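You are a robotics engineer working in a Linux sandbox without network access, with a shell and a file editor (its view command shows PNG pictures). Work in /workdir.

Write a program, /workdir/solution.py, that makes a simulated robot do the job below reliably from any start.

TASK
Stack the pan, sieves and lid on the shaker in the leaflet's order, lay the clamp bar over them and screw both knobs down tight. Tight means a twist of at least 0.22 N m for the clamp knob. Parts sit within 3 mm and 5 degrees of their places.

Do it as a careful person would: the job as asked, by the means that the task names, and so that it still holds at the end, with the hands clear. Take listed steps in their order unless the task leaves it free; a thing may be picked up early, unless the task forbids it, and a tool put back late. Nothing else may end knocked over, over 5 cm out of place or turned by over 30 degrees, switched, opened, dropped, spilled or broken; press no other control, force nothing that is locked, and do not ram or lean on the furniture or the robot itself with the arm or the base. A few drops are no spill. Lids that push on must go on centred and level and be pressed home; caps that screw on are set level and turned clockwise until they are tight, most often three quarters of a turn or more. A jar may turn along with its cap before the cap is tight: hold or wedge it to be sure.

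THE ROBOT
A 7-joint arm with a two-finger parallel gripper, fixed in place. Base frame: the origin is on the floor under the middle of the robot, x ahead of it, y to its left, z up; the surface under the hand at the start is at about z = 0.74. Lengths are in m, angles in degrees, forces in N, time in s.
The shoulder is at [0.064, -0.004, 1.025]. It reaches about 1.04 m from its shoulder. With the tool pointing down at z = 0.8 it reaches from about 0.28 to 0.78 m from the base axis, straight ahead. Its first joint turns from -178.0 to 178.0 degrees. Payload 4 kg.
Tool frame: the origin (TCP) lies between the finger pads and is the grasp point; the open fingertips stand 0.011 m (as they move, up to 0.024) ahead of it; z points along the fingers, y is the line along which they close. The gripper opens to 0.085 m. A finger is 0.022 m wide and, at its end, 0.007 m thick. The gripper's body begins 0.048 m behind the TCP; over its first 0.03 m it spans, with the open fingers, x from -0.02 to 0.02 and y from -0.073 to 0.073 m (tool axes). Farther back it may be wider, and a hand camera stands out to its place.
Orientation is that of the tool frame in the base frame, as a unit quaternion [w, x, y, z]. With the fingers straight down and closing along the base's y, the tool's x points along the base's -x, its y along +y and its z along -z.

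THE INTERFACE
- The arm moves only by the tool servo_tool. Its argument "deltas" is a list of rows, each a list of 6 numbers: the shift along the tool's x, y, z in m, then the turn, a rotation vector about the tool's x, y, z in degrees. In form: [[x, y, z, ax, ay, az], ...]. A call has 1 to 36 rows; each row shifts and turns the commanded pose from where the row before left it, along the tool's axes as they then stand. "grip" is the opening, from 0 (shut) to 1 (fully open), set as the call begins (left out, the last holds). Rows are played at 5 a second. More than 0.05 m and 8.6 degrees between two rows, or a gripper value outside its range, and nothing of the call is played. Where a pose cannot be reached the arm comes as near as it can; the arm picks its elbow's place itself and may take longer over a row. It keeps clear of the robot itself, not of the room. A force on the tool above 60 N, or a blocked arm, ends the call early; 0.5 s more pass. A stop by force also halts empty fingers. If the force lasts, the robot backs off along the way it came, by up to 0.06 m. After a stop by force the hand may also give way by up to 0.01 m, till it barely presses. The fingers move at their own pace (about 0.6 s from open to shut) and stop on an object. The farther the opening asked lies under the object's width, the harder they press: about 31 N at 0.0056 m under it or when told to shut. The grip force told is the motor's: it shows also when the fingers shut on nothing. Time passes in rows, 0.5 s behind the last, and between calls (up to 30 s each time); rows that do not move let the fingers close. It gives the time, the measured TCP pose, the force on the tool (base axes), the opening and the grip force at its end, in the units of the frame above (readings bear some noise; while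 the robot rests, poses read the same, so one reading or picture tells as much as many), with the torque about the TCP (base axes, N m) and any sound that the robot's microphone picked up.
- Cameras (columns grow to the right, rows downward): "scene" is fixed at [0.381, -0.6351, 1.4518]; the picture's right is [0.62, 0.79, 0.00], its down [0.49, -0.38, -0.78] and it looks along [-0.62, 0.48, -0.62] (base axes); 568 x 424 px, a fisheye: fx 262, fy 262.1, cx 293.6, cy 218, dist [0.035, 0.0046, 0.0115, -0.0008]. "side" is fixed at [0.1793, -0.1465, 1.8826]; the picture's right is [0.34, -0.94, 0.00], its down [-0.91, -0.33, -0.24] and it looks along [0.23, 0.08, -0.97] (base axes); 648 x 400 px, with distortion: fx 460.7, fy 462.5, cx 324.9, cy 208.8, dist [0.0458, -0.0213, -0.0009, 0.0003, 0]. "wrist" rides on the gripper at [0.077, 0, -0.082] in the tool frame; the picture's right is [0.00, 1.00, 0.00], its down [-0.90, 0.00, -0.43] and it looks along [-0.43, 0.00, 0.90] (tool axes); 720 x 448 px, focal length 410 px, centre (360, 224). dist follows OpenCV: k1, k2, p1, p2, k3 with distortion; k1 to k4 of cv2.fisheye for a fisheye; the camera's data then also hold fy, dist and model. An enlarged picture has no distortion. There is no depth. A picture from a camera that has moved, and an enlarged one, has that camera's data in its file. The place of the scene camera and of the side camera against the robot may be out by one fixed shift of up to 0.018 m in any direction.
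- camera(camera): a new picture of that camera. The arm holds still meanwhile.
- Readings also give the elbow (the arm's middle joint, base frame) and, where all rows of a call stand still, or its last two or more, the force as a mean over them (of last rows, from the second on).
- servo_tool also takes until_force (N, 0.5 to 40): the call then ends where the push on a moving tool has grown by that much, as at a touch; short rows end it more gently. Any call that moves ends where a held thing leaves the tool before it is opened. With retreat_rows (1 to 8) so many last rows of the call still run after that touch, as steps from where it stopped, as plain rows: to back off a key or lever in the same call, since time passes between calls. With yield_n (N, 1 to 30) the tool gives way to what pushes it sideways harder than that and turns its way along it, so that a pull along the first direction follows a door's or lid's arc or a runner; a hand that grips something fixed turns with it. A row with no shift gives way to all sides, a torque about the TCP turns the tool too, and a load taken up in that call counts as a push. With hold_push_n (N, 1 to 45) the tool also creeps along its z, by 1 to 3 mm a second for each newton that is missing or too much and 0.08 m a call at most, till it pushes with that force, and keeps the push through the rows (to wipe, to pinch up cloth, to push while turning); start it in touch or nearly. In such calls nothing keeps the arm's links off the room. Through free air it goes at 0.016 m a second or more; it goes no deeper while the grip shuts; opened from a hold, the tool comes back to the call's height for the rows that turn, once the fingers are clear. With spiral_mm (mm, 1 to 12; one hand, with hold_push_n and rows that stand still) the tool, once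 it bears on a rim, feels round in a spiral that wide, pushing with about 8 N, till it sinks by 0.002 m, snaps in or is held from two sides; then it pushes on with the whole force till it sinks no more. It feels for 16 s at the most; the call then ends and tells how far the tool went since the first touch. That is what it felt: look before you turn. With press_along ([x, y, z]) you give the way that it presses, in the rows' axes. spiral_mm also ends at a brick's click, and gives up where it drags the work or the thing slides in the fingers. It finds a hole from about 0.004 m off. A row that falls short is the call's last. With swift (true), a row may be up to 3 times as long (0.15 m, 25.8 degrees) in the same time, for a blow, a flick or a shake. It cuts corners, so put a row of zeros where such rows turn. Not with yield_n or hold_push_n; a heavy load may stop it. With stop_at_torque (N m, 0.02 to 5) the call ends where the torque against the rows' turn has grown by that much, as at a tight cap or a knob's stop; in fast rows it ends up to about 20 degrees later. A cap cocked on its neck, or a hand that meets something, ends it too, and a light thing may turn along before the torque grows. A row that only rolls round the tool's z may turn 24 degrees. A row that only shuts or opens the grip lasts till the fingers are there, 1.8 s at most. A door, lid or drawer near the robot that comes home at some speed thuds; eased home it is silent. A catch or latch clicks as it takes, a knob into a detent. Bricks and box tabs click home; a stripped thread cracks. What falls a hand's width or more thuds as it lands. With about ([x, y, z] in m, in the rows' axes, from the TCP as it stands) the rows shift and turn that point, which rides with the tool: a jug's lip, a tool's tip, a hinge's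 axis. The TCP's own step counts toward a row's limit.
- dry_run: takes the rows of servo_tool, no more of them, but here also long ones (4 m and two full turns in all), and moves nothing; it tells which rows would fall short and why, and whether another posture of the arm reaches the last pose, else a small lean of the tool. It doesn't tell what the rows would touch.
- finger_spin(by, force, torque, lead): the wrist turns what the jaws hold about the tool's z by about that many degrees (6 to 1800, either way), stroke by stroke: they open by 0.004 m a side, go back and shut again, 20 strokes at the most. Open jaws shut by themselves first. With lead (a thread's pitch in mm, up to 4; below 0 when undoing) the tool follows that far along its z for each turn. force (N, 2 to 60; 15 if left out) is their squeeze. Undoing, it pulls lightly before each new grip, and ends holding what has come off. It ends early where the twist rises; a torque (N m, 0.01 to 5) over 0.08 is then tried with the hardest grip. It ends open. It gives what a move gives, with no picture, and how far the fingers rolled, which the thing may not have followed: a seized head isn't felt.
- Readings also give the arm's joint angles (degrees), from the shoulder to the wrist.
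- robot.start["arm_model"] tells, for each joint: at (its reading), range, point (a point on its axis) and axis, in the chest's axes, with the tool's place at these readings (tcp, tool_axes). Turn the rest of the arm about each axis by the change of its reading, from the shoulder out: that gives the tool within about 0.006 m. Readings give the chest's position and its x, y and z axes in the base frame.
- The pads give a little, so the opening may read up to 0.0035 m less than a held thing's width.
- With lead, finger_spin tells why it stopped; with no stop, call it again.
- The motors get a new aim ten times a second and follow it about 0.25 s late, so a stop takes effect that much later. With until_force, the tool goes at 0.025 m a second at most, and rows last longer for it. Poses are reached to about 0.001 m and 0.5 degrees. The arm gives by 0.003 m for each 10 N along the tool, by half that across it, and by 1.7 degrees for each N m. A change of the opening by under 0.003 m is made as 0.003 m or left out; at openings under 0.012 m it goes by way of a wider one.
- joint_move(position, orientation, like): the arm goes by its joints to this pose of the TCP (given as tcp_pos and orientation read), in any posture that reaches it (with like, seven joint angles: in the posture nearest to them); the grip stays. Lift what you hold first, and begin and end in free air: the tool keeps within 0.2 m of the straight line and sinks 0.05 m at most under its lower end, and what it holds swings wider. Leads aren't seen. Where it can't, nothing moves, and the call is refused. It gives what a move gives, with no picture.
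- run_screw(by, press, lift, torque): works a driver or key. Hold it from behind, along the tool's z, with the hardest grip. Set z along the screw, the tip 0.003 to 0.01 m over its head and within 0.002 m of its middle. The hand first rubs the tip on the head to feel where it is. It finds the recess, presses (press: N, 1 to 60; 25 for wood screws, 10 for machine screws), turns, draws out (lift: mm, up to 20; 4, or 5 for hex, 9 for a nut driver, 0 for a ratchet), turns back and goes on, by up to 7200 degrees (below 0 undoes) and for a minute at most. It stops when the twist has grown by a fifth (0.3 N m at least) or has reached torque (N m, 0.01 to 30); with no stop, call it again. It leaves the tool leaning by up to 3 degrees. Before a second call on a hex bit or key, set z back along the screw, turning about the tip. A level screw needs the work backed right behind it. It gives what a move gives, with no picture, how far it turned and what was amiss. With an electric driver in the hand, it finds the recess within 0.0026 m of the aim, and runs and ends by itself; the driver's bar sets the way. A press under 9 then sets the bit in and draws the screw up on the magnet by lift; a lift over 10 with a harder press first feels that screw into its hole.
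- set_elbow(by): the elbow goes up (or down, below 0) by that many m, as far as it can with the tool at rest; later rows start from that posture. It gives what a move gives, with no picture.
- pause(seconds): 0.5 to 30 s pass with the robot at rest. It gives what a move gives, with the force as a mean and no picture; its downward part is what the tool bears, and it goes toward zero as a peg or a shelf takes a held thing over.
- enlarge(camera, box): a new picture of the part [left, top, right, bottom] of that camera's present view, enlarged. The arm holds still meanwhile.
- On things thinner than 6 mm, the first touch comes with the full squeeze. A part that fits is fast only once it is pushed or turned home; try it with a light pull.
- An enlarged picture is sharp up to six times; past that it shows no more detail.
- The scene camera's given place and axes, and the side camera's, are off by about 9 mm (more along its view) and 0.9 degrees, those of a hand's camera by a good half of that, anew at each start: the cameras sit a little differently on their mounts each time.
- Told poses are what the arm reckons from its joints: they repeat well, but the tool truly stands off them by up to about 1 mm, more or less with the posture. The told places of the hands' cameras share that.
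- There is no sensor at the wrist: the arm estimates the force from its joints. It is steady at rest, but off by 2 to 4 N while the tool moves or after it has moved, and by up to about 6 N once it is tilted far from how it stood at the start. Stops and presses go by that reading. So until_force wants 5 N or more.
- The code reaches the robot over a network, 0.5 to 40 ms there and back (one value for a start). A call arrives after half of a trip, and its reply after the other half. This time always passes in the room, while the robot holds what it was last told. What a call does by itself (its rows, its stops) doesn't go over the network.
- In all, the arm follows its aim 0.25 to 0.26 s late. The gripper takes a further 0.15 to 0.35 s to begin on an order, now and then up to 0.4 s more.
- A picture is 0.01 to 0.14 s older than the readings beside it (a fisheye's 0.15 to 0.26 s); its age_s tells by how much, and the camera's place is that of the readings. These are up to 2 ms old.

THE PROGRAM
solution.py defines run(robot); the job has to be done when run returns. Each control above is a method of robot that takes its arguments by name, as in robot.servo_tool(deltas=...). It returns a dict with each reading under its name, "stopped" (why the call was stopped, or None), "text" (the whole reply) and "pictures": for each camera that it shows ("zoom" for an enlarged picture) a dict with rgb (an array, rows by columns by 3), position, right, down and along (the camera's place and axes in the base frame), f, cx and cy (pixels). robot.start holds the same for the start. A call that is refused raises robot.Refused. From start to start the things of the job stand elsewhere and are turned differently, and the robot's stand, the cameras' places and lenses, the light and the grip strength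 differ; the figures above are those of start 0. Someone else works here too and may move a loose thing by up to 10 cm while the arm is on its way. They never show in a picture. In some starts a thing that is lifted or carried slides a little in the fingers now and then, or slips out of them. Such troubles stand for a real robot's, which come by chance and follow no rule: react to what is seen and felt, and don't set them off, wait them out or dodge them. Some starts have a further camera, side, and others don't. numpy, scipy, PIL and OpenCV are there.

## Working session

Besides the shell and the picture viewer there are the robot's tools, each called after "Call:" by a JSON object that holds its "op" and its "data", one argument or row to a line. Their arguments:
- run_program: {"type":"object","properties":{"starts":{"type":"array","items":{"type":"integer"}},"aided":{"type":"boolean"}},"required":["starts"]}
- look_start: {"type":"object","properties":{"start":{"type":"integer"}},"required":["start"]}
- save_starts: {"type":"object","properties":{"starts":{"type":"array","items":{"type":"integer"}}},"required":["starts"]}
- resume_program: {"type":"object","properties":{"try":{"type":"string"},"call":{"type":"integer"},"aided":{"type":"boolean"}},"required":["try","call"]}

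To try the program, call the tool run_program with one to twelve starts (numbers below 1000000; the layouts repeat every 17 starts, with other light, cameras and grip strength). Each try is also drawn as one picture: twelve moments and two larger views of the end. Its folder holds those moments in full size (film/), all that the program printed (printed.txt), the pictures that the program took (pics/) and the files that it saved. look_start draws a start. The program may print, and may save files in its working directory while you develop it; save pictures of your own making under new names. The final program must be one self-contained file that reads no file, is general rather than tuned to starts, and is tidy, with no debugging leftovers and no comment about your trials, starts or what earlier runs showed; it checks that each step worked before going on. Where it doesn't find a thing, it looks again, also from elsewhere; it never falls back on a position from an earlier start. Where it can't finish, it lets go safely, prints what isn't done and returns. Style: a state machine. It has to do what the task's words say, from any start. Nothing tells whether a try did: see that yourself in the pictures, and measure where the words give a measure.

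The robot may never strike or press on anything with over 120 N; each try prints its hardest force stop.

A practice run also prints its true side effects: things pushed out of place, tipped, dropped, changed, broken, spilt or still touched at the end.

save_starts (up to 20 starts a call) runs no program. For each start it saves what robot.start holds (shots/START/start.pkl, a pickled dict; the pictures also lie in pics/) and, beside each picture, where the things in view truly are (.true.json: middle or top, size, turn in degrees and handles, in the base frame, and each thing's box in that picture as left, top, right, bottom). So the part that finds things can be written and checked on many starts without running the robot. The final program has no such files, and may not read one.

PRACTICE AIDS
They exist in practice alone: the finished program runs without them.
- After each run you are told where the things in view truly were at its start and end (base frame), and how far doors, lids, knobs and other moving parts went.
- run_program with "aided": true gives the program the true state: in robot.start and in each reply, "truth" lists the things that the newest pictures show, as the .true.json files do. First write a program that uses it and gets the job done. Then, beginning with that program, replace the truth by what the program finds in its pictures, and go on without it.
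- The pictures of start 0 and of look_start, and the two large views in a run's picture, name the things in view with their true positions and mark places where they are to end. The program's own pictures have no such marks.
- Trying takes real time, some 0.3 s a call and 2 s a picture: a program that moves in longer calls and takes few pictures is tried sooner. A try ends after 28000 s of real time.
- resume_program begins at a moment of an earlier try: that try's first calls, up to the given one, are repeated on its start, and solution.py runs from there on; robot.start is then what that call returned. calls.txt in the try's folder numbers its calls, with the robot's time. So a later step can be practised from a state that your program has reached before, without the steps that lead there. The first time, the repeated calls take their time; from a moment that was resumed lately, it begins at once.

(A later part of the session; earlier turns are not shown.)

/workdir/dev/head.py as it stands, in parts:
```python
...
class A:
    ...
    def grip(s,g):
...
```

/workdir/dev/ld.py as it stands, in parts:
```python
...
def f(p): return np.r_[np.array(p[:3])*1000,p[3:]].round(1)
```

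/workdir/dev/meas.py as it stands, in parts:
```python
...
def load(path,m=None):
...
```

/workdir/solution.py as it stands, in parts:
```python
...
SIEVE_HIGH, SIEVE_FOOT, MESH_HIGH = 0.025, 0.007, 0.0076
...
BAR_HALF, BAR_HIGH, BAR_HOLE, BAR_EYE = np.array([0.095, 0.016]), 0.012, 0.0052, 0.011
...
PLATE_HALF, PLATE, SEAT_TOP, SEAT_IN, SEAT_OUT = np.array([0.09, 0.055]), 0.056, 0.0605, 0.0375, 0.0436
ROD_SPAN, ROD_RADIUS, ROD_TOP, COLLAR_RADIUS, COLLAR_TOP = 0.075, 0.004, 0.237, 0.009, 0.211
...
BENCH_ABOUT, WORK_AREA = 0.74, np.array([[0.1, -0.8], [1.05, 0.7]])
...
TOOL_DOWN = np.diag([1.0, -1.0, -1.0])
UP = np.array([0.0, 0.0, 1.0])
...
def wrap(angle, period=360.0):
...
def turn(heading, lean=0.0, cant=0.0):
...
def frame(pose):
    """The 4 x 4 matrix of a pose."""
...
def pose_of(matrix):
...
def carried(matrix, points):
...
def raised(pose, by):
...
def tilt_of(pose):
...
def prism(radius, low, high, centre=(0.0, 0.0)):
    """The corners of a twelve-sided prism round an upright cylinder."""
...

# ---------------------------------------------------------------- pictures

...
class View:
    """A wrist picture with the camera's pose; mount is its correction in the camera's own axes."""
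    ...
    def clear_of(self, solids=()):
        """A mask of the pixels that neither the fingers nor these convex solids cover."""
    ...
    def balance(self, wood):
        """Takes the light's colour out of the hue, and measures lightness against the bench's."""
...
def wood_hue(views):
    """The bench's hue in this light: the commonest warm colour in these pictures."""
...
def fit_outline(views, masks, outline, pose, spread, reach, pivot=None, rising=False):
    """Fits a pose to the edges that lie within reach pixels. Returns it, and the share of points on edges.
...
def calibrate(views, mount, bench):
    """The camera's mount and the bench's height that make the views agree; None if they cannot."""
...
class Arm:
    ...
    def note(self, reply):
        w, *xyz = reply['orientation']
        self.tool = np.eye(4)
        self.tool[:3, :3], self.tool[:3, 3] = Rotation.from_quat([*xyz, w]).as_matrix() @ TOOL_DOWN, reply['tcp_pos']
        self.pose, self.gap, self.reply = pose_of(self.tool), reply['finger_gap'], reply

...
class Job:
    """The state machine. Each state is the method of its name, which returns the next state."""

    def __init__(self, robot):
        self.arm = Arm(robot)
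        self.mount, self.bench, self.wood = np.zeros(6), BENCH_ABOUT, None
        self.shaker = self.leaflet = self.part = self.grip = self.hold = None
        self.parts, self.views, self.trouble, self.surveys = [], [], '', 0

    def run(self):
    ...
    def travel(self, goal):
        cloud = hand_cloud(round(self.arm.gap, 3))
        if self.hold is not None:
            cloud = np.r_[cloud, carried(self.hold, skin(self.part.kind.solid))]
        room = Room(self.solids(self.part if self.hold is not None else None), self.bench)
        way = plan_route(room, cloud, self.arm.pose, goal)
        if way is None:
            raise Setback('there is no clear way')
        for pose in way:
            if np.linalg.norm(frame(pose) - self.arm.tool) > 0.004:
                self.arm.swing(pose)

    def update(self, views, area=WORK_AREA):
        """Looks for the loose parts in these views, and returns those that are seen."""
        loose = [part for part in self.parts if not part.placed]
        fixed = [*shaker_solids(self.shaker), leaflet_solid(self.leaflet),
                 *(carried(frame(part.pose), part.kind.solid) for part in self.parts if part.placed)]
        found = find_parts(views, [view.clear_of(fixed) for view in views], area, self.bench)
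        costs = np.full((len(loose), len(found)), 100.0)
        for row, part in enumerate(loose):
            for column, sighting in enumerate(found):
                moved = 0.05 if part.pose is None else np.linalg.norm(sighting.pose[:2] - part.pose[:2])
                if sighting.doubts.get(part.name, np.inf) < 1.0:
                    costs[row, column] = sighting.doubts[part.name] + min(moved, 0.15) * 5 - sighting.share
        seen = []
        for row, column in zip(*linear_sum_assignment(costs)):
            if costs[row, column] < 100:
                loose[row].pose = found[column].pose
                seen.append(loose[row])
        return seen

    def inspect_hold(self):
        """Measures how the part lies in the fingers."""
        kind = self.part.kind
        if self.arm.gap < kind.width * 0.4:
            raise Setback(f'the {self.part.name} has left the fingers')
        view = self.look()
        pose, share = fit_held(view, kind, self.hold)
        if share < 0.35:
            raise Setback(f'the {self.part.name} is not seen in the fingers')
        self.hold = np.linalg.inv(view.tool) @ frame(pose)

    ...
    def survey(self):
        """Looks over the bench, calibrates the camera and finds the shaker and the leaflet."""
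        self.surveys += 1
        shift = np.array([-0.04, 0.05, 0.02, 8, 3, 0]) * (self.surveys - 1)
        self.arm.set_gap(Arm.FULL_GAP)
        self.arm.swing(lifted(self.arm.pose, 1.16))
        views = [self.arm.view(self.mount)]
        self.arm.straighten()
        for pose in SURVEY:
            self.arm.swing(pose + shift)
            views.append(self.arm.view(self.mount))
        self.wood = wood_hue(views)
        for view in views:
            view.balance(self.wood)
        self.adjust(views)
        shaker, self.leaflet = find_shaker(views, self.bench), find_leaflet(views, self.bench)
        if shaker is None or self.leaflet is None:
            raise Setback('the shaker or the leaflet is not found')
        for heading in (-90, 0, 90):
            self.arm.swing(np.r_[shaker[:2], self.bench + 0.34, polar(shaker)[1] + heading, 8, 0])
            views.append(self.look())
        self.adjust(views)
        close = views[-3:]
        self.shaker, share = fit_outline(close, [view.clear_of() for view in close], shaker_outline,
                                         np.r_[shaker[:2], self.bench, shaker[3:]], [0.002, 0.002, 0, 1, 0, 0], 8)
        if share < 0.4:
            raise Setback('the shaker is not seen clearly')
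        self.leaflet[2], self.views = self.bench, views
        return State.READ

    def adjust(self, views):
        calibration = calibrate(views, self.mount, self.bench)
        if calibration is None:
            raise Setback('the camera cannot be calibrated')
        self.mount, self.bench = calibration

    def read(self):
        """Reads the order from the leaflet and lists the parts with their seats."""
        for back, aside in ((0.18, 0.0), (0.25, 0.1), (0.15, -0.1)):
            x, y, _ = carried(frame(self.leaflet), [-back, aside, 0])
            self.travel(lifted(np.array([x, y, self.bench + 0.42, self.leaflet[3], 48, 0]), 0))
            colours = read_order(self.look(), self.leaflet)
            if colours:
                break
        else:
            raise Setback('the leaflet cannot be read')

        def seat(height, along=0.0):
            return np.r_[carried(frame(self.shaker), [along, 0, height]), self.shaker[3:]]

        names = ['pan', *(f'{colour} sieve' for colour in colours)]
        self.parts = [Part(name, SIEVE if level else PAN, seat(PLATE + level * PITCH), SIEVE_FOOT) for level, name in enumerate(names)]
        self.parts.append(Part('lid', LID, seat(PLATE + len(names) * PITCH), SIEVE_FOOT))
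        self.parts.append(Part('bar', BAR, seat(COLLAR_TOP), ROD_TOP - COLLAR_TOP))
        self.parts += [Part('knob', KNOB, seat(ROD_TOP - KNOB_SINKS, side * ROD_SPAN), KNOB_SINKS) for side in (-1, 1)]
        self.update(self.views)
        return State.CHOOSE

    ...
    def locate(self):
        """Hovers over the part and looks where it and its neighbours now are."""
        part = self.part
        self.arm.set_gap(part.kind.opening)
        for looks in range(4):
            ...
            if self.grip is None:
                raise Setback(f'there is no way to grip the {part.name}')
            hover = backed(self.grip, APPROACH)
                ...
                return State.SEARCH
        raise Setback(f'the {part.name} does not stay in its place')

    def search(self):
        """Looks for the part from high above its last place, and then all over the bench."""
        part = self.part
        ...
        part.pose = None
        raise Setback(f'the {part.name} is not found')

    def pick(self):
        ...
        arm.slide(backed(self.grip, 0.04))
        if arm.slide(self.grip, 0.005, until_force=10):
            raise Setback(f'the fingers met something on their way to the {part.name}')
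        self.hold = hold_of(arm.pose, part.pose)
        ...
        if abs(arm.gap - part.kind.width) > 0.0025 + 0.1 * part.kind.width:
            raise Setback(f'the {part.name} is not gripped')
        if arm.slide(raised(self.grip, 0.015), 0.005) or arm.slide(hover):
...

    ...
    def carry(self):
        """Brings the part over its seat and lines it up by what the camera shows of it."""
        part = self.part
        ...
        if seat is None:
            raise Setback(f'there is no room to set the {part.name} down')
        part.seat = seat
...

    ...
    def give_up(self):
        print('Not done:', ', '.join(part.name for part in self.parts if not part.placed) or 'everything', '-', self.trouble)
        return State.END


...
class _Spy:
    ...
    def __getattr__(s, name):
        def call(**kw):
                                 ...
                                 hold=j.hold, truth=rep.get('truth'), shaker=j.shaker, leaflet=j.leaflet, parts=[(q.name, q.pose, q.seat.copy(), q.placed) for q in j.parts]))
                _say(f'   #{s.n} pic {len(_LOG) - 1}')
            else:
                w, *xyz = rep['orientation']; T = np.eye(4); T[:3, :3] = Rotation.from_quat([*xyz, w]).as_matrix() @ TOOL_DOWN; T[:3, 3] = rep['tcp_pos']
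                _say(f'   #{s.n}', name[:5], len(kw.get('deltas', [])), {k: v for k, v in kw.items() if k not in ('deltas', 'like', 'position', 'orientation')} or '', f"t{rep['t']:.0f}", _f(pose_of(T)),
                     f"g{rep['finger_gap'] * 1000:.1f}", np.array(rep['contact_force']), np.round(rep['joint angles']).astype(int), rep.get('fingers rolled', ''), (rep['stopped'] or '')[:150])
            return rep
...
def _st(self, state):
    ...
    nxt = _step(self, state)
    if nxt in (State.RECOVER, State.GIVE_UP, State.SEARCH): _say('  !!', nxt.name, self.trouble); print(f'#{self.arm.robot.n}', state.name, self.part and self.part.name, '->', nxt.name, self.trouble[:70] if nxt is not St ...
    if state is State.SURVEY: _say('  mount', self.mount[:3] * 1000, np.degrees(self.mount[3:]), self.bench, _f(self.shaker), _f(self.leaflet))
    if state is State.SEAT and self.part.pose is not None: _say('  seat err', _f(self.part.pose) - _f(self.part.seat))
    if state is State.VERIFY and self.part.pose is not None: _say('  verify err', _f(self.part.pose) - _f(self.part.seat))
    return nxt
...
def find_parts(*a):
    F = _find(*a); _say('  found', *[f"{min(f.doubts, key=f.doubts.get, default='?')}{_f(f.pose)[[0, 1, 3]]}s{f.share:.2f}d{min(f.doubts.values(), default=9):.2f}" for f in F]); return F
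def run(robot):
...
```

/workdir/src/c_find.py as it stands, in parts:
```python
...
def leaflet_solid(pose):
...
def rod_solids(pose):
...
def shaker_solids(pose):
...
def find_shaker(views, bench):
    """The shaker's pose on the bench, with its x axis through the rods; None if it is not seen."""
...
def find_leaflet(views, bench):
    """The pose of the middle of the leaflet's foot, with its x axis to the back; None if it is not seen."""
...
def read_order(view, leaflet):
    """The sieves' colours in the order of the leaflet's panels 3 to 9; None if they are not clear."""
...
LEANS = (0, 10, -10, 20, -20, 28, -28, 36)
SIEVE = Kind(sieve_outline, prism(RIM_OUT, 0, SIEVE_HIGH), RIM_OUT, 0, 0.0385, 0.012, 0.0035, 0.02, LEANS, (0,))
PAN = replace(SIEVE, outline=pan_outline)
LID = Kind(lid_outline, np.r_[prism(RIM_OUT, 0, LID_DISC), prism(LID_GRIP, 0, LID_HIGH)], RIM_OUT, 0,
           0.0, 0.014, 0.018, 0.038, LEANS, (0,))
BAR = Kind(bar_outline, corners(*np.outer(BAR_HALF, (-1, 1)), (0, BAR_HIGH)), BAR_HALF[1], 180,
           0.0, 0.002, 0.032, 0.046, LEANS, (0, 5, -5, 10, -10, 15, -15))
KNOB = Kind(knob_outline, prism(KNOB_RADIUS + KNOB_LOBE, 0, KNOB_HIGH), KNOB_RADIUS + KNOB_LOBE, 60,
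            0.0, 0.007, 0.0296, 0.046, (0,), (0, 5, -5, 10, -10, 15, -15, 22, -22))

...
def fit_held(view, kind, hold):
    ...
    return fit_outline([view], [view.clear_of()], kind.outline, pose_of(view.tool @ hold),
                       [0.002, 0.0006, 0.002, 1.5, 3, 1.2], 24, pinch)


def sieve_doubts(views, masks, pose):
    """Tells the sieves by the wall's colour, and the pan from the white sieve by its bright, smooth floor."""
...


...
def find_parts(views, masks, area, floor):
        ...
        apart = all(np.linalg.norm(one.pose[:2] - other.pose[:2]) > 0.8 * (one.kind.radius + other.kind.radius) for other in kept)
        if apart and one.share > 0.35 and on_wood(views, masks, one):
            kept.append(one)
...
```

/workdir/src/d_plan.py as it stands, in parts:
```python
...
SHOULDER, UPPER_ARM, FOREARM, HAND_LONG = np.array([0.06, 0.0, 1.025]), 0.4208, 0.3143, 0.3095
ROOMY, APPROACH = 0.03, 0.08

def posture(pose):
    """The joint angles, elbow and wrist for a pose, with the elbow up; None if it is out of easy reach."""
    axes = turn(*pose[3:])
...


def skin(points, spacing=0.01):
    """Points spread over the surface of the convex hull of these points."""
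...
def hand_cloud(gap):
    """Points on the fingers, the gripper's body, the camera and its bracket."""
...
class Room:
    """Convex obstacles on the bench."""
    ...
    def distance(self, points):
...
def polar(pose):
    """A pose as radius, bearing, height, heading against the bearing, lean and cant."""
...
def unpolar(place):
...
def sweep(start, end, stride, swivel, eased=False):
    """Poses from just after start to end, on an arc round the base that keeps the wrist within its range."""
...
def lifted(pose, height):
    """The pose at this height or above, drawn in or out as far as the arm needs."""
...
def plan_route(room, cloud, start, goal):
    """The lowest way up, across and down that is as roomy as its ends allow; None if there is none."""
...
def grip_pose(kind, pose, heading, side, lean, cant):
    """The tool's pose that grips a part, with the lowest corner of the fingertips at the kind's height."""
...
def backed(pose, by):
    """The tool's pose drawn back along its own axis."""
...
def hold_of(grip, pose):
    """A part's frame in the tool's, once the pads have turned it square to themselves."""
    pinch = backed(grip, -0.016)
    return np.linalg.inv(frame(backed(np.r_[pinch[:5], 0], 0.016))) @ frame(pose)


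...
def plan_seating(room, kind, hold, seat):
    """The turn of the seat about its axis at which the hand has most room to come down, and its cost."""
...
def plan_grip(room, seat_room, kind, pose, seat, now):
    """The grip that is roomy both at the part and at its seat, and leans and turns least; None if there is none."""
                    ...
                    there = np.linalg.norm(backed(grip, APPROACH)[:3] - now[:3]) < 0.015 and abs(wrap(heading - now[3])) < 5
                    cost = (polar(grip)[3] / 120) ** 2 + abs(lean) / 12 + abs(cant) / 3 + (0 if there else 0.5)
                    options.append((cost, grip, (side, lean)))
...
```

```bash
cd /workdir && cat > src/e_arm.py <<'EOF'


# ---------------------------------------------------------------- the arm

class Setback(Exception):
    """A step did not work as planned."""


class Arm:
    """Moves and pictures in terms of poses; every move starts from the measured pose."""
    FULL_GAP, MOST_ROWS, REST = 0.085, 36, [[0.0] * 6] * 2

    def __init__(self, robot):
        self.robot = robot
        self.note(robot.start)

    def note(self, reply):
        w, *xyz = reply['orientation']
        self.tool = np.eye(4)
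        self.tool[:3, :3], self.tool[:3, 3] = Rotation.from_quat([*xyz, w]).as_matrix() @ TOOL_DOWN, reply['tcp_pos']
        self.pose, self.gap, self.reply = pose_of(self.tool), reply['finger_gap'], reply

    def is_at(self, pose, within):
        return np.linalg.norm(pose[:3] - self.pose[:3]) < within and np.abs(wrap(pose[3:] - self.pose[3:])).max() < 600 * within

    def follow(self, poses, **options):
        """Goes through these poses, one to a row. Returns why the arm stopped early, or None."""
        frames = [self.tool, *map(frame, poses)]
        steps = [np.linalg.inv(before) @ after for before, after in zip(frames, frames[1:])]
        rows = [[*(TOOL_DOWN @ step[:3, 3]), *(TOOL_DOWN @ Rotation.from_matrix(step[:3, :3]).as_rotvec(degrees=True))]
                for step in steps] + self.REST
        for first in range(0, len(rows), self.MOST_ROWS):
            self.note(self.robot.servo_tool(deltas=np.array(rows[first:first + self.MOST_ROWS]).tolist(), **options))
            if self.reply['stopped']:
                return self.reply['stopped']
        return None

    def line(self, goal, stride):
        change = np.r_[goal[:3] - self.pose[:3], wrap(goal[3:] - self.pose[3:])]
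        count = int(max(np.linalg.norm(change[:3]) / stride, np.linalg.norm(change[3:]) / 4)) + 1
        return [self.pose + change * row / count for row in range(1, count + 1)]

    def go(self, poses):
        stopped = self.follow(poses)
        if stopped or not self.is_at(poses[-1], 0.012):
            raise Setback(stopped or 'the arm fell short')

    def swing(self, goal):
        """A long move through free air."""
        self.go(sweep(self.pose, goal, 0.04, 7.5, eased=True))

    def slide(self, goal, stride=0.015):
        """A short, straight move through free air."""
        self.go(self.line(goal, stride))

    def touch(self, goal, stride, force):
        """A straight move that ends at a touch. Returns whether it was stopped."""
        return bool(self.follow(self.line(goal, stride), until_force=force))

    def feel_down(self):
        """Presses down lightly and feels round until what is held sinks into its place."""
        down = TOOL_DOWN @ self.tool[:3, :3].T @ -UP
        self.note(self.robot.servo_tool(deltas=self.REST, hold_push_n=8, spiral_mm=3, press_along=down.tolist()))

    def set_gap(self, gap):
        self.note(self.robot.servo_tool(deltas=self.REST * 2, grip=min(gap / self.FULL_GAP, 1.0)))

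    def is_twisted(self):
        """Whether the joints have drifted from the posture that the plans count on."""
        joints = self.reply['joint angles']
        return joints[1] < -2 or abs(joints[2]) > 40 or posture(self.pose) is None

    def straighten(self):
        """Draws the arm in, with the elbow up and the tool upright. Only high above the bench."""
        goal = unpolar(np.array([0.36, np.clip(polar(self.pose)[1], -60, 60), max(self.pose[2], HIGH), 0, 0, 0]))
        x, y, z, w = Rotation.from_matrix(turn(*goal[3:]) @ TOOL_DOWN).as_quat()
        like = posture(np.r_[goal[:2], HIGH, goal[3:]])[0]
        self.note(self.robot.joint_move(position=goal[:3].tolist(), orientation=[w, x, y, z], like=like.tolist()))

    def spin(self, degrees, torque):
        """Turns a knob. Returns how far the fingers rolled, and whether the twist rose to the torque."""
        self.note(self.robot.finger_spin(by=degrees, force=20, torque=torque, lead=float(np.copysign(1.25, degrees))))
        stopped = self.reply['stopped'] or ''
        if stopped and 'torque' not in stopped:
            raise Setback(stopped)
        return abs(self.reply['fingers rolled']), bool(stopped)

    def view(self, mount):
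        return View(self.robot.camera(camera='wrist')['pictures']['wrist'], self.tool, self.gap, mount)
EOF
python3 - <<'EOF'
def sub(path, old, new):
    s=open(path).read(); assert s.count(old)==1,(path,old,s.count(old)); open(path,'w').write(s.replace(old,new))
sub('src/d_plan.py',"ROOMY, APPROACH = 0.03, 0.08","ROOMY, APPROACH, HIGH = 0.03, 0.08, 1.15")
sub('src/c_find.py',"0.0, 0.007, 0.0296, 0.046, (0,), (0, 5, -5, 10, -10, 15, -15, 22, -22))","0.0, 0.007, 0.0296, 0.046, LEANS, (0,))")
sub('src/d_plan.py','''    """A part's frame in the tool's, once the pads have turned it square to themselves."""
    pinch = backed(grip, -0.016)
    return np.linalg.inv(frame(backed(np.r_[pinch[:5], 0], 0.016))) @ frame(pose)''','''    """A part's frame in the tool's, if the pads turn it halfway square to themselves."""
    pinch = backed(grip, -0.016)
    return np.linalg.inv(frame(backed(np.r_[pinch[:5], pinch[5] / 2], 0.016))) @ frame(pose)''')
sub('src/d_plan.py',"(0 if there else 0.5)","(0 if there else 1)")
sub('src/c_find.py',"[0.002, 0.0006, 0.002, 1.5, 3, 1.2], 24, pinch)","[0.002, 0.0006, 0.002, 1.5, 3, 1.2 + max(kind.cants) / 8], 24, pinch)")
sub('src/c_find.py','''def sieve_doubts(''','''def fit_seated(view, kind, pose):
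    """Fits a part that sits about at this pose on the shaker, perhaps askew; a knob only upright on its rod."""
    if kind is not KNOB:
        return fit_outline([view], [view.clear_of()], kind.outline, pose, [0.003, 0.003, 0.003, 2 if kind.period else 0, 3, 3], 24)
    fits = [fit_outline([view], [view.clear_of()], kind.outline, raised(np.r_[pose[:3], heading, 0, 0], rise),
                        [0.0004, 0.0004, 0.003, 8, 0, 0], 12) for heading in (0, 20, 40) for rise in (0, 0.007, 0.014)]
    return max(fits, key=lambda fit: fit[1])


def sieve_doubts(''')
sub('src/c_find.py',"one.share > 0.35 and","one.share > (0.48 if one.kind is KNOB else 0.38) and")
EOF
cat > src/f_job.py <<'EOF'


# ---------------------------------------------------------------- the job

SURVEY = np.array([(0.42, 0.28, 1.16, 0, 12, 0), (0.60, 0.30, 1.17, 0, 32, 0), (0.62, -0.03, 1.17, 0, 32, 0),
                   (0.58, -0.36, 1.17, 0, 32, 0), (0.42, -0.38, 1.16, 0, 12, 0), (0.44, -0.05, 1.16, 0, 12, 0)])
PITCH = SIEVE_HIGH - SIEVE_FOOT
KNOB_SINKS = 0.0065         # how far a knob slips over its rod before the thread begins
KNOB_TURNS, TORQUE = 9, 0.4
TRIES = 12


@dataclass(eq=False)
class Part:
    name: str
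    kind: Kind
    seat: np.ndarray            # where it is set down on the shaker
    entry: float                # how far above the seat it first meets something
    pose: np.ndarray = None     # where it was last seen
    missed: bool = False        # it may no longer be there
    tight: bool = False
    placed: bool = False
    setbacks: int = 0

    def is_over_seat(self):
        return np.linalg.norm(self.pose[:2] - self.seat[:2]) < 0.02


class State(Enum):
    SURVEY = auto()
    READ = auto()
    CHOOSE = auto()
    SEARCH = auto()
    LOCATE = auto()
    PICK = auto()
    CARRY = auto()
    SEAT = auto()
    SCREW = auto()
    VERIFY = auto()
    RECOVER = auto()
    PUT_BACK = auto()
    FINISH = auto()
    GIVE_UP = auto()
    END = auto()


class Job:
    """The state machine. Each state is the method of its name, which returns the next state."""

    def __init__(self, robot):
        self.arm = Arm(robot)
        self.mount, self.bench, self.wood = np.zeros(6), BENCH_ABOUT, None
        self.shaker = self.leaflet = None
        self.part = self.grip = self.hold = None    # the part in work, the tool's pose to grip it, its frame in the tool's
        self.parts, self.views, self.trouble, self.surveys = [], [], '', 0

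    def run(self):
        state = State.SURVEY
        while state is not State.END:
            state = self.step(state)

    def step(self, state):
        try:
            return getattr(self, state.name.lower())()
        except (Setback, self.arm.robot.Refused) as setback:
            self.trouble = str(setback)
            return State.END if state in (State.FINISH, State.GIVE_UP) else State.RECOVER

    # ------------------------------------------------------------ what is where

    def solids(self, parts):
        standing = [carried(frame(part.pose), part.kind.solid) for part in parts if part.pose is not None]
        return [*shaker_solids(self.shaker), leaflet_solid(self.leaflet), *standing]

    def room(self, without=None):
        return Room(self.solids(part for part in self.parts if part is not without), self.bench)

    def seat_room(self):
        return Room([*rod_solids(self.shaker), leaflet_solid(self.leaflet)], self.bench)

    def look(self):
        view = self.arm.view(self.mount)
        view.balance(self.wood)
        return view

    def adjust(self, views):
        calibration = calibrate(views, self.mount, self.bench)
        if calibration is None:
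            raise Setback('the camera cannot be calibrated')
        self.mount, self.bench = calibration

    def update(self, views, area=WORK_AREA):
        """Looks for the loose parts in these views, and returns those that are seen."""
        loose = [part for part in self.parts if not part.placed]
        fixed = self.solids(part for part in self.parts if part.placed)
        found = find_parts(views, [view.clear_of(fixed) for view in views], area, self.bench)
        costs = np.full((len(loose), len(found)), 100.0)
        for row, part in enumerate(loose):
            for column, sighting in enumerate(found):
                moved = 0.05 if part.pose is None else np.linalg.norm(sighting.pose[:2] - part.pose[:2])
                if sighting.doubts.get(part.name, np.inf) < 1.0:
                    costs[row, column] = sighting.doubts[part.name] + min(moved, 0.15) * 5 - sighting.share
        seen = []
        for row, column in zip(*linear_sum_assignment(costs)):
            if costs[row, column] < 100:
                loose[row].pose, loose[row].missed = found[column].pose, False
                seen.append(loose[row])
        return seen

    def resting_place(self):
        """Where the part belongs in the end: a knob is screwed down from its seat to the bar."""
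        if self.part.kind is KNOB:
            return np.r_[self.part.seat[:2], self.bench + COLLAR_TOP + BAR_HIGH, self.part.seat[3:]]
        return self.part.seat

    def see_on_shaker(self):
        """Measures how the part sits on the shaker. Returns whether it is seen there."""
        pose, share = fit_seated(self.look(), self.part.kind, self.resting_place())
        if share > 0.5:
            self.part.pose = pose
        return share > 0.5

    # ------------------------------------------------------------ the hand

    def holds(self):
        return self.hold is not None and self.arm.gap > 0.4 * self.part.kind.width

    def held_pose(self):
        return pose_of(self.arm.tool @ self.hold)

    def tool_at(self, pose, above):
        """The tool's pose that brings the held part so far above a pose."""
        return raised(pose_of(frame(pose) @ np.linalg.inv(self.hold)), above)

    def inspect_hold(self):
        """Measures how the part lies in the fingers."""
        if not self.holds():
            raise Setback(f'the {self.part.name} has left the fingers')
        view = self.look()
        pose, share = fit_held(view, self.part.kind, self.hold)
        if share < 0.5:
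            raise Setback(f'the {self.part.name} is not seen in the fingers')
        self.hold = np.linalg.inv(view.tool) @ frame(pose)

    def release(self):
        self.part.pose, self.hold = self.held_pose(), None
        self.arm.set_gap(self.part.kind.opening)

    def route(self, goal):
        cloud = hand_cloud(round(self.arm.gap, 3))
        if self.hold is None:
            return plan_route(self.room(), cloud, self.arm.pose, goal)
        return plan_route(self.room(self.part), np.r_[cloud, carried(self.hold, skin(self.part.kind.solid))], self.arm.pose, goal)

    def travel(self, goal):
        way = self.route(goal)
        if way is None:
            raise Setback('there is no clear way')
        for pose in way:
            if not self.arm.is_at(pose, 0.004):
                self.arm.swing(pose)

    def withdraw(self):
        """Rises above everything and straightens the arm."""
        if self.arm.pose[2] < HIGH - 0.03:
            above = lifted(self.arm.pose, HIGH)
            for pose in (self.parts and self.route(above)) or [above]:
                self.arm.follow(sweep(self.arm.pose, pose, 0.04, 7.5, eased=True))
        if self.arm.pose[2] < HIGH - 0.05:
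            raise Setback('the arm cannot rise')
        self.arm.straighten()

    # ------------------------------------------------------------ states

    def survey(self):
        """Looks over the bench, calibrates the camera and finds the shaker and the leaflet."""
        self.surveys += 1
        self.arm.set_gap(Arm.FULL_GAP)
        views = [self.arm.view(self.mount)]
        self.withdraw()
        for pose in SURVEY + np.array([-0.04, 0.05, 0.02, 8, 3, 0]) * (self.surveys - 1):
            self.arm.swing(pose)
            views.append(self.arm.view(self.mount))
        self.wood = wood_hue(views)
        for view in views:
            view.balance(self.wood)
        self.adjust(views)
        shaker, self.leaflet = find_shaker(views, self.bench), find_leaflet(views, self.bench)
        if shaker is None or self.leaflet is None:
            raise Setback('the shaker or the leaflet is not found')
        for heading in (-90, 0, 90):
            self.arm.swing(np.r_[shaker[:2], self.bench + 0.34, polar(shaker)[1] + heading, 8, 0])
            views.append(self.look())
        self.adjust(views)
        close = views[-3:]
        self.shaker, share = fit_outline(close, [view.clear_of() for view in close], shaker_outline,
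                                         np.r_[shaker[:2], self.bench, shaker[3:]], [0.002, 0.002, 0, 1, 0, 0], 8)
        if share < 0.4:
            raise Setback('the shaker is not seen clearly')
        self.leaflet[2], self.views = self.bench, views
        return State.READ

    def read(self):
        """Reads the order from the leaflet and lists the parts with their seats."""
        for back, aside in ((0.18, 0.0), (0.25, 0.1), (0.15, -0.1)):
            x, y, _ = carried(frame(self.leaflet), [-back, aside, 0])
            self.travel(lifted(np.array([x, y, self.bench + 0.42, self.leaflet[3], 48, 0]), 0))
            colours = read_order(self.look(), self.leaflet)
            if colours:
                break
        else:
            raise Setback('the leaflet cannot be read')

        def seat(height, along=0.0):
            return np.r_[carried(frame(self.shaker), [along, 0, height]), self.shaker[3:]]

        names = ['pan', *(f'{colour} sieve' for colour in colours)]
        self.parts = [Part(name, SIEVE if level else PAN, seat(PLATE + level * PITCH), SIEVE_FOOT)
                      for level, name in enumerate(names)]
        self.parts.append(Part('lid', LID, seat(PLATE + len(names) * PITCH), SIEVE_FOOT))
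        self.parts.append(Part('bar', BAR, seat(COLLAR_TOP), ROD_TOP - COLLAR_TOP))
        self.parts += [Part('knob', KNOB, seat(ROD_TOP - KNOB_SINKS, side * ROD_SPAN), KNOB_SINKS) for side in (-1, 1)]
        self.update(self.views)
        return State.CHOOSE

    def choose(self):
        """Takes up the first part that is not yet in its place."""
        self.part = next((part for part in self.parts if not part.placed), None)
        if self.part is None:
            return State.FINISH
        if self.arm.is_twisted():
            self.withdraw()
        return State.SEARCH if self.part.pose is None or self.part.missed else State.LOCATE

    def search(self):
        """Looks for the part from high above its last place, and then all over the bench."""
        part = self.part
        self.arm.set_gap(Arm.FULL_GAP)
        rounds = [SURVEY + np.array([-0.02, 0.03, 0, 6, 2, 0]) * (part.setbacks % 3)]
        if part.pose is not None:
            rounds.insert(0, [lifted(np.r_[part.pose[:3], polar(part.pose)[1], 20, 0], self.bench + 0.33)])
        for poses in rounds:
            views = []
            for pose in poses:
                self.travel(pose)
                views.append(self.look())
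            if part in self.update(views):
                return State.LOCATE
        part.pose = None
        raise Setback(f'the {part.name} is not found')

    def locate(self):
        """Hovers over the part and looks where it and its neighbours now are."""
        part = self.part
        self.arm.set_gap(part.kind.opening)
        for looks in range(4):
            on_shaker = part.is_over_seat()
            room = self.seat_room() if on_shaker else self.room(part)
            self.grip = plan_grip(room, self.seat_room(), part.kind, part.pose, part.seat, self.arm.pose)
            part.missed = self.grip is None
            if part.missed:
                raise Setback(f'there is no way to grip the {part.name}')
            if looks and self.arm.is_at(backed(self.grip, APPROACH), 0.015):
                return State.PICK
            self.travel(backed(self.grip, APPROACH))
            if on_shaker:
                part.missed = not self.see_on_shaker()
            else:
                part.missed = part not in self.update([self.look()], part.pose[:2] + np.array([[-0.22], [0.22]]))
            if part.missed:
                raise Setback(f'the {part.name} is no longer there')
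        raise Setback(f'the {part.name} does not stay in its place')

    def pick(self):
        """Grips the part and lifts it; a knob that is on its rod already stays there."""
        part, arm = self.part, self.arm
        arm.slide(backed(self.grip, 0.04))
        if arm.touch(self.grip, 0.005, 10):
            raise Setback(f'the fingers met something on their way to the {part.name}')
        hold = hold_of(arm.pose, part.pose)
        arm.set_gap(0.0)
        if abs(arm.gap - part.kind.width) > 0.0025 + 0.1 * part.kind.width:
            raise Setback(f'the {part.name} is not gripped')
        self.hold = hold
        if part.kind is KNOB and part.is_over_seat():
            return State.SEAT
        arm.slide(raised(self.grip, 0.008 + (part.entry if part.is_over_seat() else SIEVE_FOOT)), 0.005)
        arm.slide(backed(self.grip, APPROACH))
        return State.CARRY

    def carry(self):
        """Brings the part over its seat and lines it up by what the camera shows of it."""
        part = self.part
        self.inspect_hold()
        seat = plan_seating(self.seat_room(), part.kind, self.hold, part.seat)[1]
        if seat is None:
            raise Setback(f'there is no room to set the {part.name} down')
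        part.seat = seat
        self.travel(self.tool_at(seat, part.entry + 0.02))
        for _ in range(3):
            before = self.tool_at(seat, 0)
            self.inspect_hold()
            self.arm.slide(self.tool_at(seat, part.entry + 0.005), 0.005)
            if np.abs((self.tool_at(seat, 0) - before) / [1, 1, 1, 1e3, 1e3, 1e3]).max() < 0.002:
                break
        self.arm.slide(self.tool_at(seat, part.entry + 0.003), 0.002)
        return State.SEAT

    def seat(self):
        """Lowers the part until it bears on its seat, and lets go only if it has sunk all the way."""
        part, arm = self.part, self.arm

        def is_high():
            return self.holds() and self.held_pose()[2] - part.seat[2] > 0.0025

        if is_high():
            arm.touch(raised(arm.pose, part.seat[2] - 0.003 - self.held_pose()[2]), 0.0015, 6)
        if is_high() and part.kind in (BAR, KNOB):
            arm.feel_down()
        if is_high():
            arm.slide(self.tool_at(self.held_pose(), part.entry + 0.01), 0.005)
            raise Setback(f'the {part.name} does not sink into its seat')
        if not self.holds():
            raise Setback(f'the {part.name} has left the fingers')
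        self.release()
        return State.SCREW if part.kind is KNOB else State.VERIFY

    def screw(self):
        """Sets the hand upright on the knob's axis and turns until the twist holds at a second try."""
        part, arm = self.part, self.arm
        part.pose[:2], part.pose[4:], part.tight = part.seat[:2], 0, False
        arm.slide(grip_pose(KNOB, part.pose, arm.pose[3], 1, 0, 0), 0.003)
        turned = 0.0
        while not part.tight and turned < 360 * KNOB_TURNS:
            rolled, stopped = arm.spin(720, TORQUE)
            turned += max(rolled, 90)
            if stopped:
                rolled, stopped = arm.spin(60, TORQUE)
                part.tight = stopped and rolled < 15
        return State.VERIFY

    def verify(self):
        """Rises from the part and checks that it sits in its place."""
        part, place = self.part, self.resting_place()
        self.arm.slide(raised(self.arm.pose, max(self.tool_height(place) + 0.06 - self.arm.pose[2], 0)))
        part.missed = not self.see_on_shaker()
        if part.missed:
            raise Setback(f'the {part.name} is not seen in its place')
        if np.linalg.norm(part.pose[:3] - place[:3]) > (0.0035 if part.kind is KNOB else 0.0025) or tilt_of(part.pose) > 3:
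            raise Setback(f'the {part.name} sits askew or high')
        if part.kind is KNOB and not part.tight:
            raise Setback('the knob is not tight')
        part.placed = True
        return State.CHOOSE

    def tool_height(self, pose):
        return grip_pose(self.part.kind, pose, 0, 1, 0, 0)[2]

    def recover(self):
        """Decides how to go on after a setback, and frees the empty hand."""
        part, arm = self.part, self.arm
        if part is None:
            return State.SURVEY if self.surveys < 3 else State.GIVE_UP
        part.setbacks += 1
        if part.setbacks > TRIES + 2:
            return State.GIVE_UP
        if self.holds():
            return State.CARRY if part.setbacks % 3 and part.setbacks < TRIES else State.PUT_BACK
        if self.hold is not None:
            self.release()
            if part.is_over_seat():
                return State.VERIFY
            part.pose, part.missed = np.r_[part.pose[:2], self.bench, part.pose[3], 0, 0], True
        if self.grip is not None and np.linalg.norm(arm.pose[:3] - self.grip[:3]) < APPROACH / 2:
            arm.set_gap(part.kind.opening)
            arm.slide(backed(self.grip, APPROACH))
        elif part.kind is KNOB and np.linalg.norm(arm.pose[:2] - part.seat[:2]) < 0.02:
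            arm.set_gap(part.kind.opening)
            if arm.pose[2] < self.tool_height(part.seat) + 0.03:
                return State.VERIFY
        return State.CHOOSE if part.setbacks < TRIES else State.GIVE_UP

    def put_back(self):
        """Sets the held part down on a free spot of the bench, where it can be gripped anew."""
        part, room, held = self.part, self.room(self.part), self.held_pose()
        needed = skin(prism(np.abs(part.kind.solid[:, 0]).max() + 0.01, 0.005, SIEVE_HIGH))
        spots = [unpolar(np.array([radius, bearing, self.bench, polar(held)[3], 0, 0]))
                 for radius in (0.3, 0.38, 0.46, 0.54) for bearing in range(-50, 51, 8)]
        for spot in sorted(spots, key=lambda spot: np.linalg.norm(spot[:2] - held[:2])):
            if room.distance(needed + spot[:3]) >= ROOMY:
                spot = plan_seating(room, part.kind, self.hold, spot)[1]
                if spot is not None:
                    self.travel(self.tool_at(spot, 0.04))
                    self.arm.touch(self.tool_at(spot, -0.01), 0.003, 6)
                    self.release()
                    self.arm.slide(backed(self.arm.pose, APPROACH))
                    return State.CHOOSE if part.setbacks < TRIES else State.GIVE_UP
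        raise Setback(f'there is no free spot for the {part.name}')

    def finish(self):
        self.withdraw()
        return State.END

    def give_up(self):
        """Tells what is left, sets down what is held and takes the hand away."""
        print('Not done:', ', '.join(part.name for part in self.parts if not part.placed) or 'everything', '-', self.trouble)
        if self.holds():
            self.arm.touch(raised(self.arm.pose, self.bench - 0.01 - self.held_pose()[2]), 0.005, 6)
            self.release()
            self.arm.slide(backed(self.arm.pose, APPROACH))
        return State.FINISH


def run(robot):
    Job(robot).run()
EOF
cat > dev/foot.py <<'EOF'


# ======== development only
import pickle as _pk, traceback as _tb, time as _tm, base64 as _b64
np.set_printoptions(suppress=True, precision=1, linewidth=250)
_L = open('out.txt', 'w', buffering=1); _LOG = []; _J = {}; _SNAPS = {}; _RESUME = None; _EXPERIMENT = None; _HOOK = None
def _say(*a): print(*a, file=_L)
def _f(p): return None if p is None else np.r_[np.array(p[:3]) * 1000, p[3:]]
def _d(p, q): return np.r_[(p[:3] - q[:3]) * 1000, wrap(p[3:] - q[3:])]
class _Spy:
    def __init__(s, r): s.r = r; s.start = r.start; s.Refused = r.Refused; s.n = 0; s.truth = None
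    def __getattr__(s, name):
        def call(**kw):
            s.n += 1
            try: rep = getattr(s.r, name)(**kw)
            except s.r.Refused as e: _say('   REFUSED', name, e); print('REFUSED', name, str(e)[:100]); raise
            if rep.get('truth'): s.truth = rep['truth']
            if name in ('camera', 'enlarge'):
                j = _J['j']; p = dict(list(rep['pictures'].values())[0]); p['rgb'] = None
                _LOG.append(dict(call=s.n, state=_J.get('s'), part=j.part.name if j.part else None, pic=p, tool=j.arm.tool, gap=j.arm.gap, mount=j.mount.copy(), bench=j.bench, wood=j.wood,
                                 hold=j.hold, truth=rep.get('truth'), shaker=j.shaker, leaflet=j.leaflet, parts=[(q.name, None if q.pose is None else q.pose.copy(), q.seat.copy(), q.placed) for q in j.parts]))
                _say(f'   #{s.n} pic {len(_LOG) - 1}')
            else:
                w, *xyz = rep['orientation']; T = np.eye(4); T[:3, :3] = Rotation.from_quat([*xyz, w]).as_matrix() @ TOOL_DOWN; T[:3, 3] = rep['tcp_pos']
                _say(f'   #{s.n}', name[:5], len(kw.get('deltas', [])), {k: v for k, v in kw.items() if k in ('grip', 'until_force', 'spiral_mm', 'by')} or '', f"t{rep['t']:.0f}", _f(pose_of(T)),
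                     f"g{rep['finger_gap'] * 1000:.1f}", np.array(rep['contact_force']), np.round(rep['joint angles']).astype(int), rep.get('fingers rolled', ''), (rep['stopped'] or '')[:190])
                if 'spiral_mm' in kw: _say('   spiral', rep['text'][:400].replace('\n', ' | '))
            return rep
        return call
_step, _fit, _find = Job.step, fit_outline, find_parts
_KINDS = dict(SIEVE=SIEVE, PAN=PAN, LID=LID, BAR=BAR, KNOB=KNOB)
def _snap(j, state):
    d = {k: v for k, v in j.__dict__.items() if k not in ('arm', 'views', 'parts', 'part')}
    parts = [{**p.__dict__, 'kind': next(n for n, k in _KINDS.items() if k is p.kind)} for p in j.parts]
    return _pk.dumps((state.name, d, parts, j.parts.index(j.part) if j.part else None))
def _st(self, state):
    _J['s'] = state.name; _say(state.name, self.part.name if self.part else ''); _SNAPS.setdefault(self.arm.robot.n, _snap(self, state)); t0 = _tm.process_time()
    nxt = (_HOOK and _HOOK(self, state)) or _step(self, state)
    if _tm.process_time() - t0 > 8: _say('  cpu', round(_tm.process_time() - t0))
    if nxt is State.RECOVER:
        why = 'slip z%.0f' % ((self.arm.pose[2] - self.bench) * 1000) if 'left the tool' in self.trouble else self.trouble[:70]
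        _say('  !!', self.trouble); print(f'#{self.arm.robot.n}', state.name, self.part and self.part.name, '-', why)
    if state is State.SURVEY: _say('  mount', self.mount[:3] * 1000, np.degrees(self.mount[3:]), self.bench, _f(self.shaker), _f(self.leaflet))
    if state is State.SEAT and self.part.pose is not None: _say('  seat err', self.part.name, _d(self.part.pose, self.part.seat))
    if state is State.VERIFY and self.part.pose is not None: _say('  verify err', self.part.name, _d(self.part.pose, self.resting_place()))
    return nxt
Job.step = _st
_fh, _fs = fit_held, fit_seated
def fit_held(view, kind, hold, *a):
    p, s = _fh(view, kind, hold, *a); _say('  held', _J['j'].part.name, _f(pose_of(hold)), '->', _f(pose_of(np.linalg.inv(view.tool) @ frame(p))), round(s, 2)); return p, s
def fit_seated(view, kind, pose, *a):
    p, s = _fs(view, kind, pose, *a); _say('  seated', _J['j'].part.name, _d(p, pose), round(s, 2)); return p, s
def find_parts(*a):
    F = _find(*a); _say('  found', *[f"{min(f.doubts, key=f.doubts.get, default='?')}{_f(f.pose)[[0, 1, 3]]}s{f.share:.2f}d{min(f.doubts.values(), default=9):.2f}" for f in F]); return F
def run(robot):
    j = _J['j'] = Job(_Spy(robot))
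    try:
        if _RESUME:
            j.arm.robot.n = _RESUME[0]; name, d, parts, at = _pk.loads(_b64.b64decode(_RESUME[1])); j.__dict__.update(d)
            j.parts = [Part(**{k: v for k, v in {**p, 'kind': _KINDS[p['kind']]}.items() if k in Part.__dataclass_fields__}) for p in parts]; j.part = None if at is None else j.parts[at]; state = State[name]
            if _EXPERIMENT: state = _EXPERIMENT(j, state) or State.END
            while state is not State.END: state = j.step(state)
        else: j.run()
    except Exception: _tb.print_exc(); _say(_tb.format_exc())
    _pk.dump(_LOG, open('log.pkl', 'wb')); _pk.dump(_SNAPS, open('snaps.pkl', 'wb'))
EOF
cat > mk.sh <<'EOF'
#!/bin/bash
# mk.sh | mk.sh final | mk.sh resume RUN CALL [experiment.py] | mk.sh with extra.py
cd /workdir
if [ "$1" = final ]; then cat src/*.py > solution.py; else cat src/*.py dev/foot.py > solution.py; fi
if [ "$1" = resume ]; then python3 -c "
import pickle,base64; s=pickle.load(open('runs/$2/snaps.pkl','rb'))[$3]; print('_RESUME =', ($3, base64.b64encode(s).decode()))" >> solution.py; [ -n "$4" ] && cat $4 >> solution.py; fi
if [ "$1" = with ]; then cat $2 >> solution.py; fi
python3 -m py_compile solution.py && wc -l solution.py
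EOF
./mk.sh; cd dev; python3 t18.py 2>&1 | tail -20
```

```text
1440 solution.py
[  6.9835  24.1551   0.     106.6322 -12.6076  42.6397  32.2565] [  6.9835  24.1551   0.     106.6322 -12.6076  42.6397  32.2565]
[-18.0022  55.7059   0.      69.5881  26.8634  38.7404 -60.772 ] [-18.0022  55.7059   0.      69.5881  26.8634  38.7404 -60.772 ]
2086
006_start2 3.4 0:t-4l-10c0|30|h-52|17|1.04 1:t-7l0c0|30|h-87|16|1.04 2:t4l0c0|30|h-96|16|1.04 3:t-4l0c0|30|h-78|18|1.04 4:t-5l0c0|30|h-79|18|1.04 5:t5l0c0|30|h-37|17|1.04 6:t4l0c0|30|h-42|22|1.04 7:t-10l-10c0|30|h-34|21|1.04 8:t0l0c0|30|h-14|27|1.04 9:t-59l0c0|30|h-90|30|1.04 10:t3l0c0|30|h-6|19|1.04 11:t9l0c0|30|h-30|19|1.04
010_start17 3.2 0:t-5l-10c0|30|h-56|18|1.04 1:t-36l0c0|21|h-89|16|1.04 2:t-20l0c0|23|h-84|16|1.04 3:t-4l0c0|30|h-80|18|1.04 4:t7l0c0|30|h-92|21|1.04 5:t6l0c0|30|h-43|23|1.04 6:t4l0c0|30|h-43|23|1.04 7:t-25l-10c0|21|h-31|19|1.04 8:t0l0c0|30|h-15|27|1.04 9:t-1l0c0|30|h-90|30|1.04 10:t34l-10c0|10|h-6|19|1.04 11:t-11l0c0|30|h-30|19|1.04
010_start18 3.3 0:t-5l-10c0|30|h-51|17|1.04 1:t-4l0c0|30|h-87|17|1.04 2:t9l0c0|18|h-87|18|1.04 3:t3l0c0|30|h78|18|1.04 4:t4l0c0|30|h66|17|1.04 5:t-7l0c0|30|h39|19|1.04 6:t-3l0c0|30|h38|18|1.04 7:t4l0c0|30|h-36|20|1.04 8:t0l0c0|30|h-1|28|1.04 9:t86l0c-10|30|h90|30|1.04 10:t24l-10c0|30|h12|19|1.04 11:t16l0c0|15|h-12|19|1.04
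010_start20 3.3 0:t-6l-10c0|30|h-57|18|1.04 1:t-5l0c0|30|h-85|16|1.04 2:t-4l0c0|30|h-85|16|1.04 3:t-3l0c0|30|h-79|18|1.04 4:t-3l0c0|30|h-78|17|1.04 5:t4l0c0|23|h-37|18|1.04 6:t3l28c0|30|h-35|22|1.04 7:t3l0c0|30|h-34|18|1.04 8:t15l0c0|20|h-18|28|1.04 9:t-83l-10c0|7|h-90|30|1.04 10:t-25l0c0|30|h-6|19|1.04 11:t-47l10c0|23|h-24|19|1.04
010_start21 3.2 0:t-4l-10c0|29|h-51|17|1.04 1:t-5l0c0|30|h-84|15|1.04 2:t-3l0c0|30|h-88|17|1.04 3:t-4l0c0|29|h-80|18|1.04 4:t-4l0c0|30|h-81|19|1.04 5:t4l0c0|30|h-37|17|1.04 6:t4l0c0|30|h-43|23|1.04 7:t7l0c0|30|h-38|23|1.04 8:t0l0c0|30|h-13|27|1.04 9:t54l0c0|30|h-90|30|1.04 10:t29l-10c0|17|h-6|19|1.04 11:t32l-10c0|19|h-24|19|1.04
010_start22 3.4 0:t42l-10c0|30|h-57|18|0.89 1:t19l0c0|20|h-93|17|1.04 2:t-6l0c0|25|h-88|17|1.01 3:t-3l0c0|30|h-82|19|1.04 4:t-3l0c0|30|h-80|18|1.04 5:t3l0c0|30|h-40|20|1.04 6:t3l28c0|30|h-32|19|1.04 7:t6l0c0|30|h-35|19|1.04 8:t0l0c0|30|h-10|28|1.04 9:t-75l10c5|30|h-90|30|1.04 10:t26l0c0|30|h-0|19|1.04 11:t-10l0c0|30|h-18|19|1.04
010_start23 3.2 0:t-4l-10c0|30|h-54|18|1.04 1:t-6l0c0|30|h-85|16|1.04 2:t12l0c0|30|h-87|18|1.04 3:t-3l0c0|30|h-79|18|1.04 4:t-3l0c0|30|h-82|19|1.04 5:t4l0c0|30|h-41|21|1.04 6:t3l0c0|30|h-39|19|1.04 7:t6l0c0|27|h-36|21|1.04 8:t0l0c0|30|h-14|27|1.04 9:t-78l0c-10|7|h-90|30|1.04 10:t4l0c0|28|h-6|19|1.04 11:t69l0c0|25|h-24|19|1.04
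010_start24 2.9 0:t-4l-10c0|23|h-53|17|0.95 1:t-5l0c0|30|h-87|16|1.04 2:t-4l0c0|29|h-89|16|1.04 3:t-4l0c0|30|h-82|19|1.04 4:t-5l0c0|28|h-66|16|1.04 5:t4l0c0|30|h-40|20|1.04 6:t3l0c0|30|h-41|21|1.04 7:t-6l-10c0|30|h-41|18|1.04 8:t0l0c0|30|h-17|28|1.04 9:t-72l0c0|30|h-90|30|1.04 10:t-15l0c0|30|h-6|19|1.04 11:t-21l0c0|30|h-24|19|1.04
010_start25 3.6 0:t3l-10c0|30|h53|17|1.04 1:t-9l0c0|27|h88|18|1.04 2:t27l0c0|30|h-84|16|1.04 3:t-4l0c0|30|h-81|19|1.04 4:t4l0c0|30|h64|17|1.04 5:t4l0c0|30|h-37|18|1.04 6:t12l0c0|30|h42|22|1.04 7:t5l0c0|30|h-34|19|1.04 8:t0l0c0|30|h2|29|1.04 9:t-71l0c0|30|h90|30|1.04 10:t29l0c0|30|h6|19|1.04 11:t7l0c0|30|h-6|19|1.04
010_start26 2.9 0:t-5l-10c0|30|h-55|18|1.04 1:t-7l0c0|30|h-86|16|1.04 2:t-4l0c0|22|h-88|17|1.04 3:t-4l0c0|30|h-81|19|1.04 4:t-3l0c0|30|h-80|18|1.04 5:t6l0c0|30|h-42|22|1.04 6:t-43l0c0|30|h-42|22|1.04 7:t6l0c0|30|h-35|20|1.04 8:t0l0c0|30|h-25|28|1.04 9:t30l0c0|30|h-90|30|1.04 10:t21l0c0|30|h-18|19|1.04 11:t-14l-10c0|30|h-36|19|1.04
010_start27 3.4 0:t10l-10c0|25|h-55|18|1.04 1:t4l0c0|30|h-95|16|1.04 2:t-4l0c0|19|h-84|15|1.04 3:t-3l0c0|30|h-77|17|0.92 4:t4l0c0|30|h63|17|1.04 5:t3l0c0|30|h-42|23|1.04 6:t3l20c0|30|h-31|19|1.04 7:t6l0c0|30|h-36|21|1.04 8:t0l0c0|30|h-3|28|1.04 9:t61l0c0|30|h-90|30|1.04 10:t-25l0c0|30|h6|19|1.04 11:t19l0c0|30|h-12|19|1.04
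010_start29 3.0 0:t-4l-10c0|26|h-55|18|1.04 1:t34l-20c0|30|h-38|20|1.04 2:t-4l0c0|26|h-87|18|1.04 3:t-4l0c0|30|h-77|17|1.04 4:t-5l0c0|30|h-82|19|1.04 5:t22l0c0|28|h-39|19|1.04 6:t3l0c0|30|h-41|21|1.04 7:t22l0c0|19|h-36|21|1.04 8:t0l0c0|30|h-24|28|1.04 9:t55l0c0|30|h-90|30|1.04 10:t23l0c0|14|h-12|19|1.04 11:t-23l0c0|19|h-36|19|1.04
010_start30 3.4 0:t-4l-10c0|30|h-53|17|1.04 1:t1l-20c0|23|h-35|20|1.04 2:t-7l0c0|29|h-86|17|1.04 3:t-7l0c0|28|h-82|19|1.04 4:t5l0c0|30|h65|17|1.04 5:t-5l0c0|28|h41|21|1.04 6:t3l0c0|30|h-42|22|1.04 7:t7l0c0|30|h-35|19|1.04 8:t0l0c0|30|h0|27|1.04 9:t-61l0c0|30|h-90|30|1.04 10:t-1l-10c0|30|h12|19|1.04 11:t7l0c0|13|h-12|19|1.04
```

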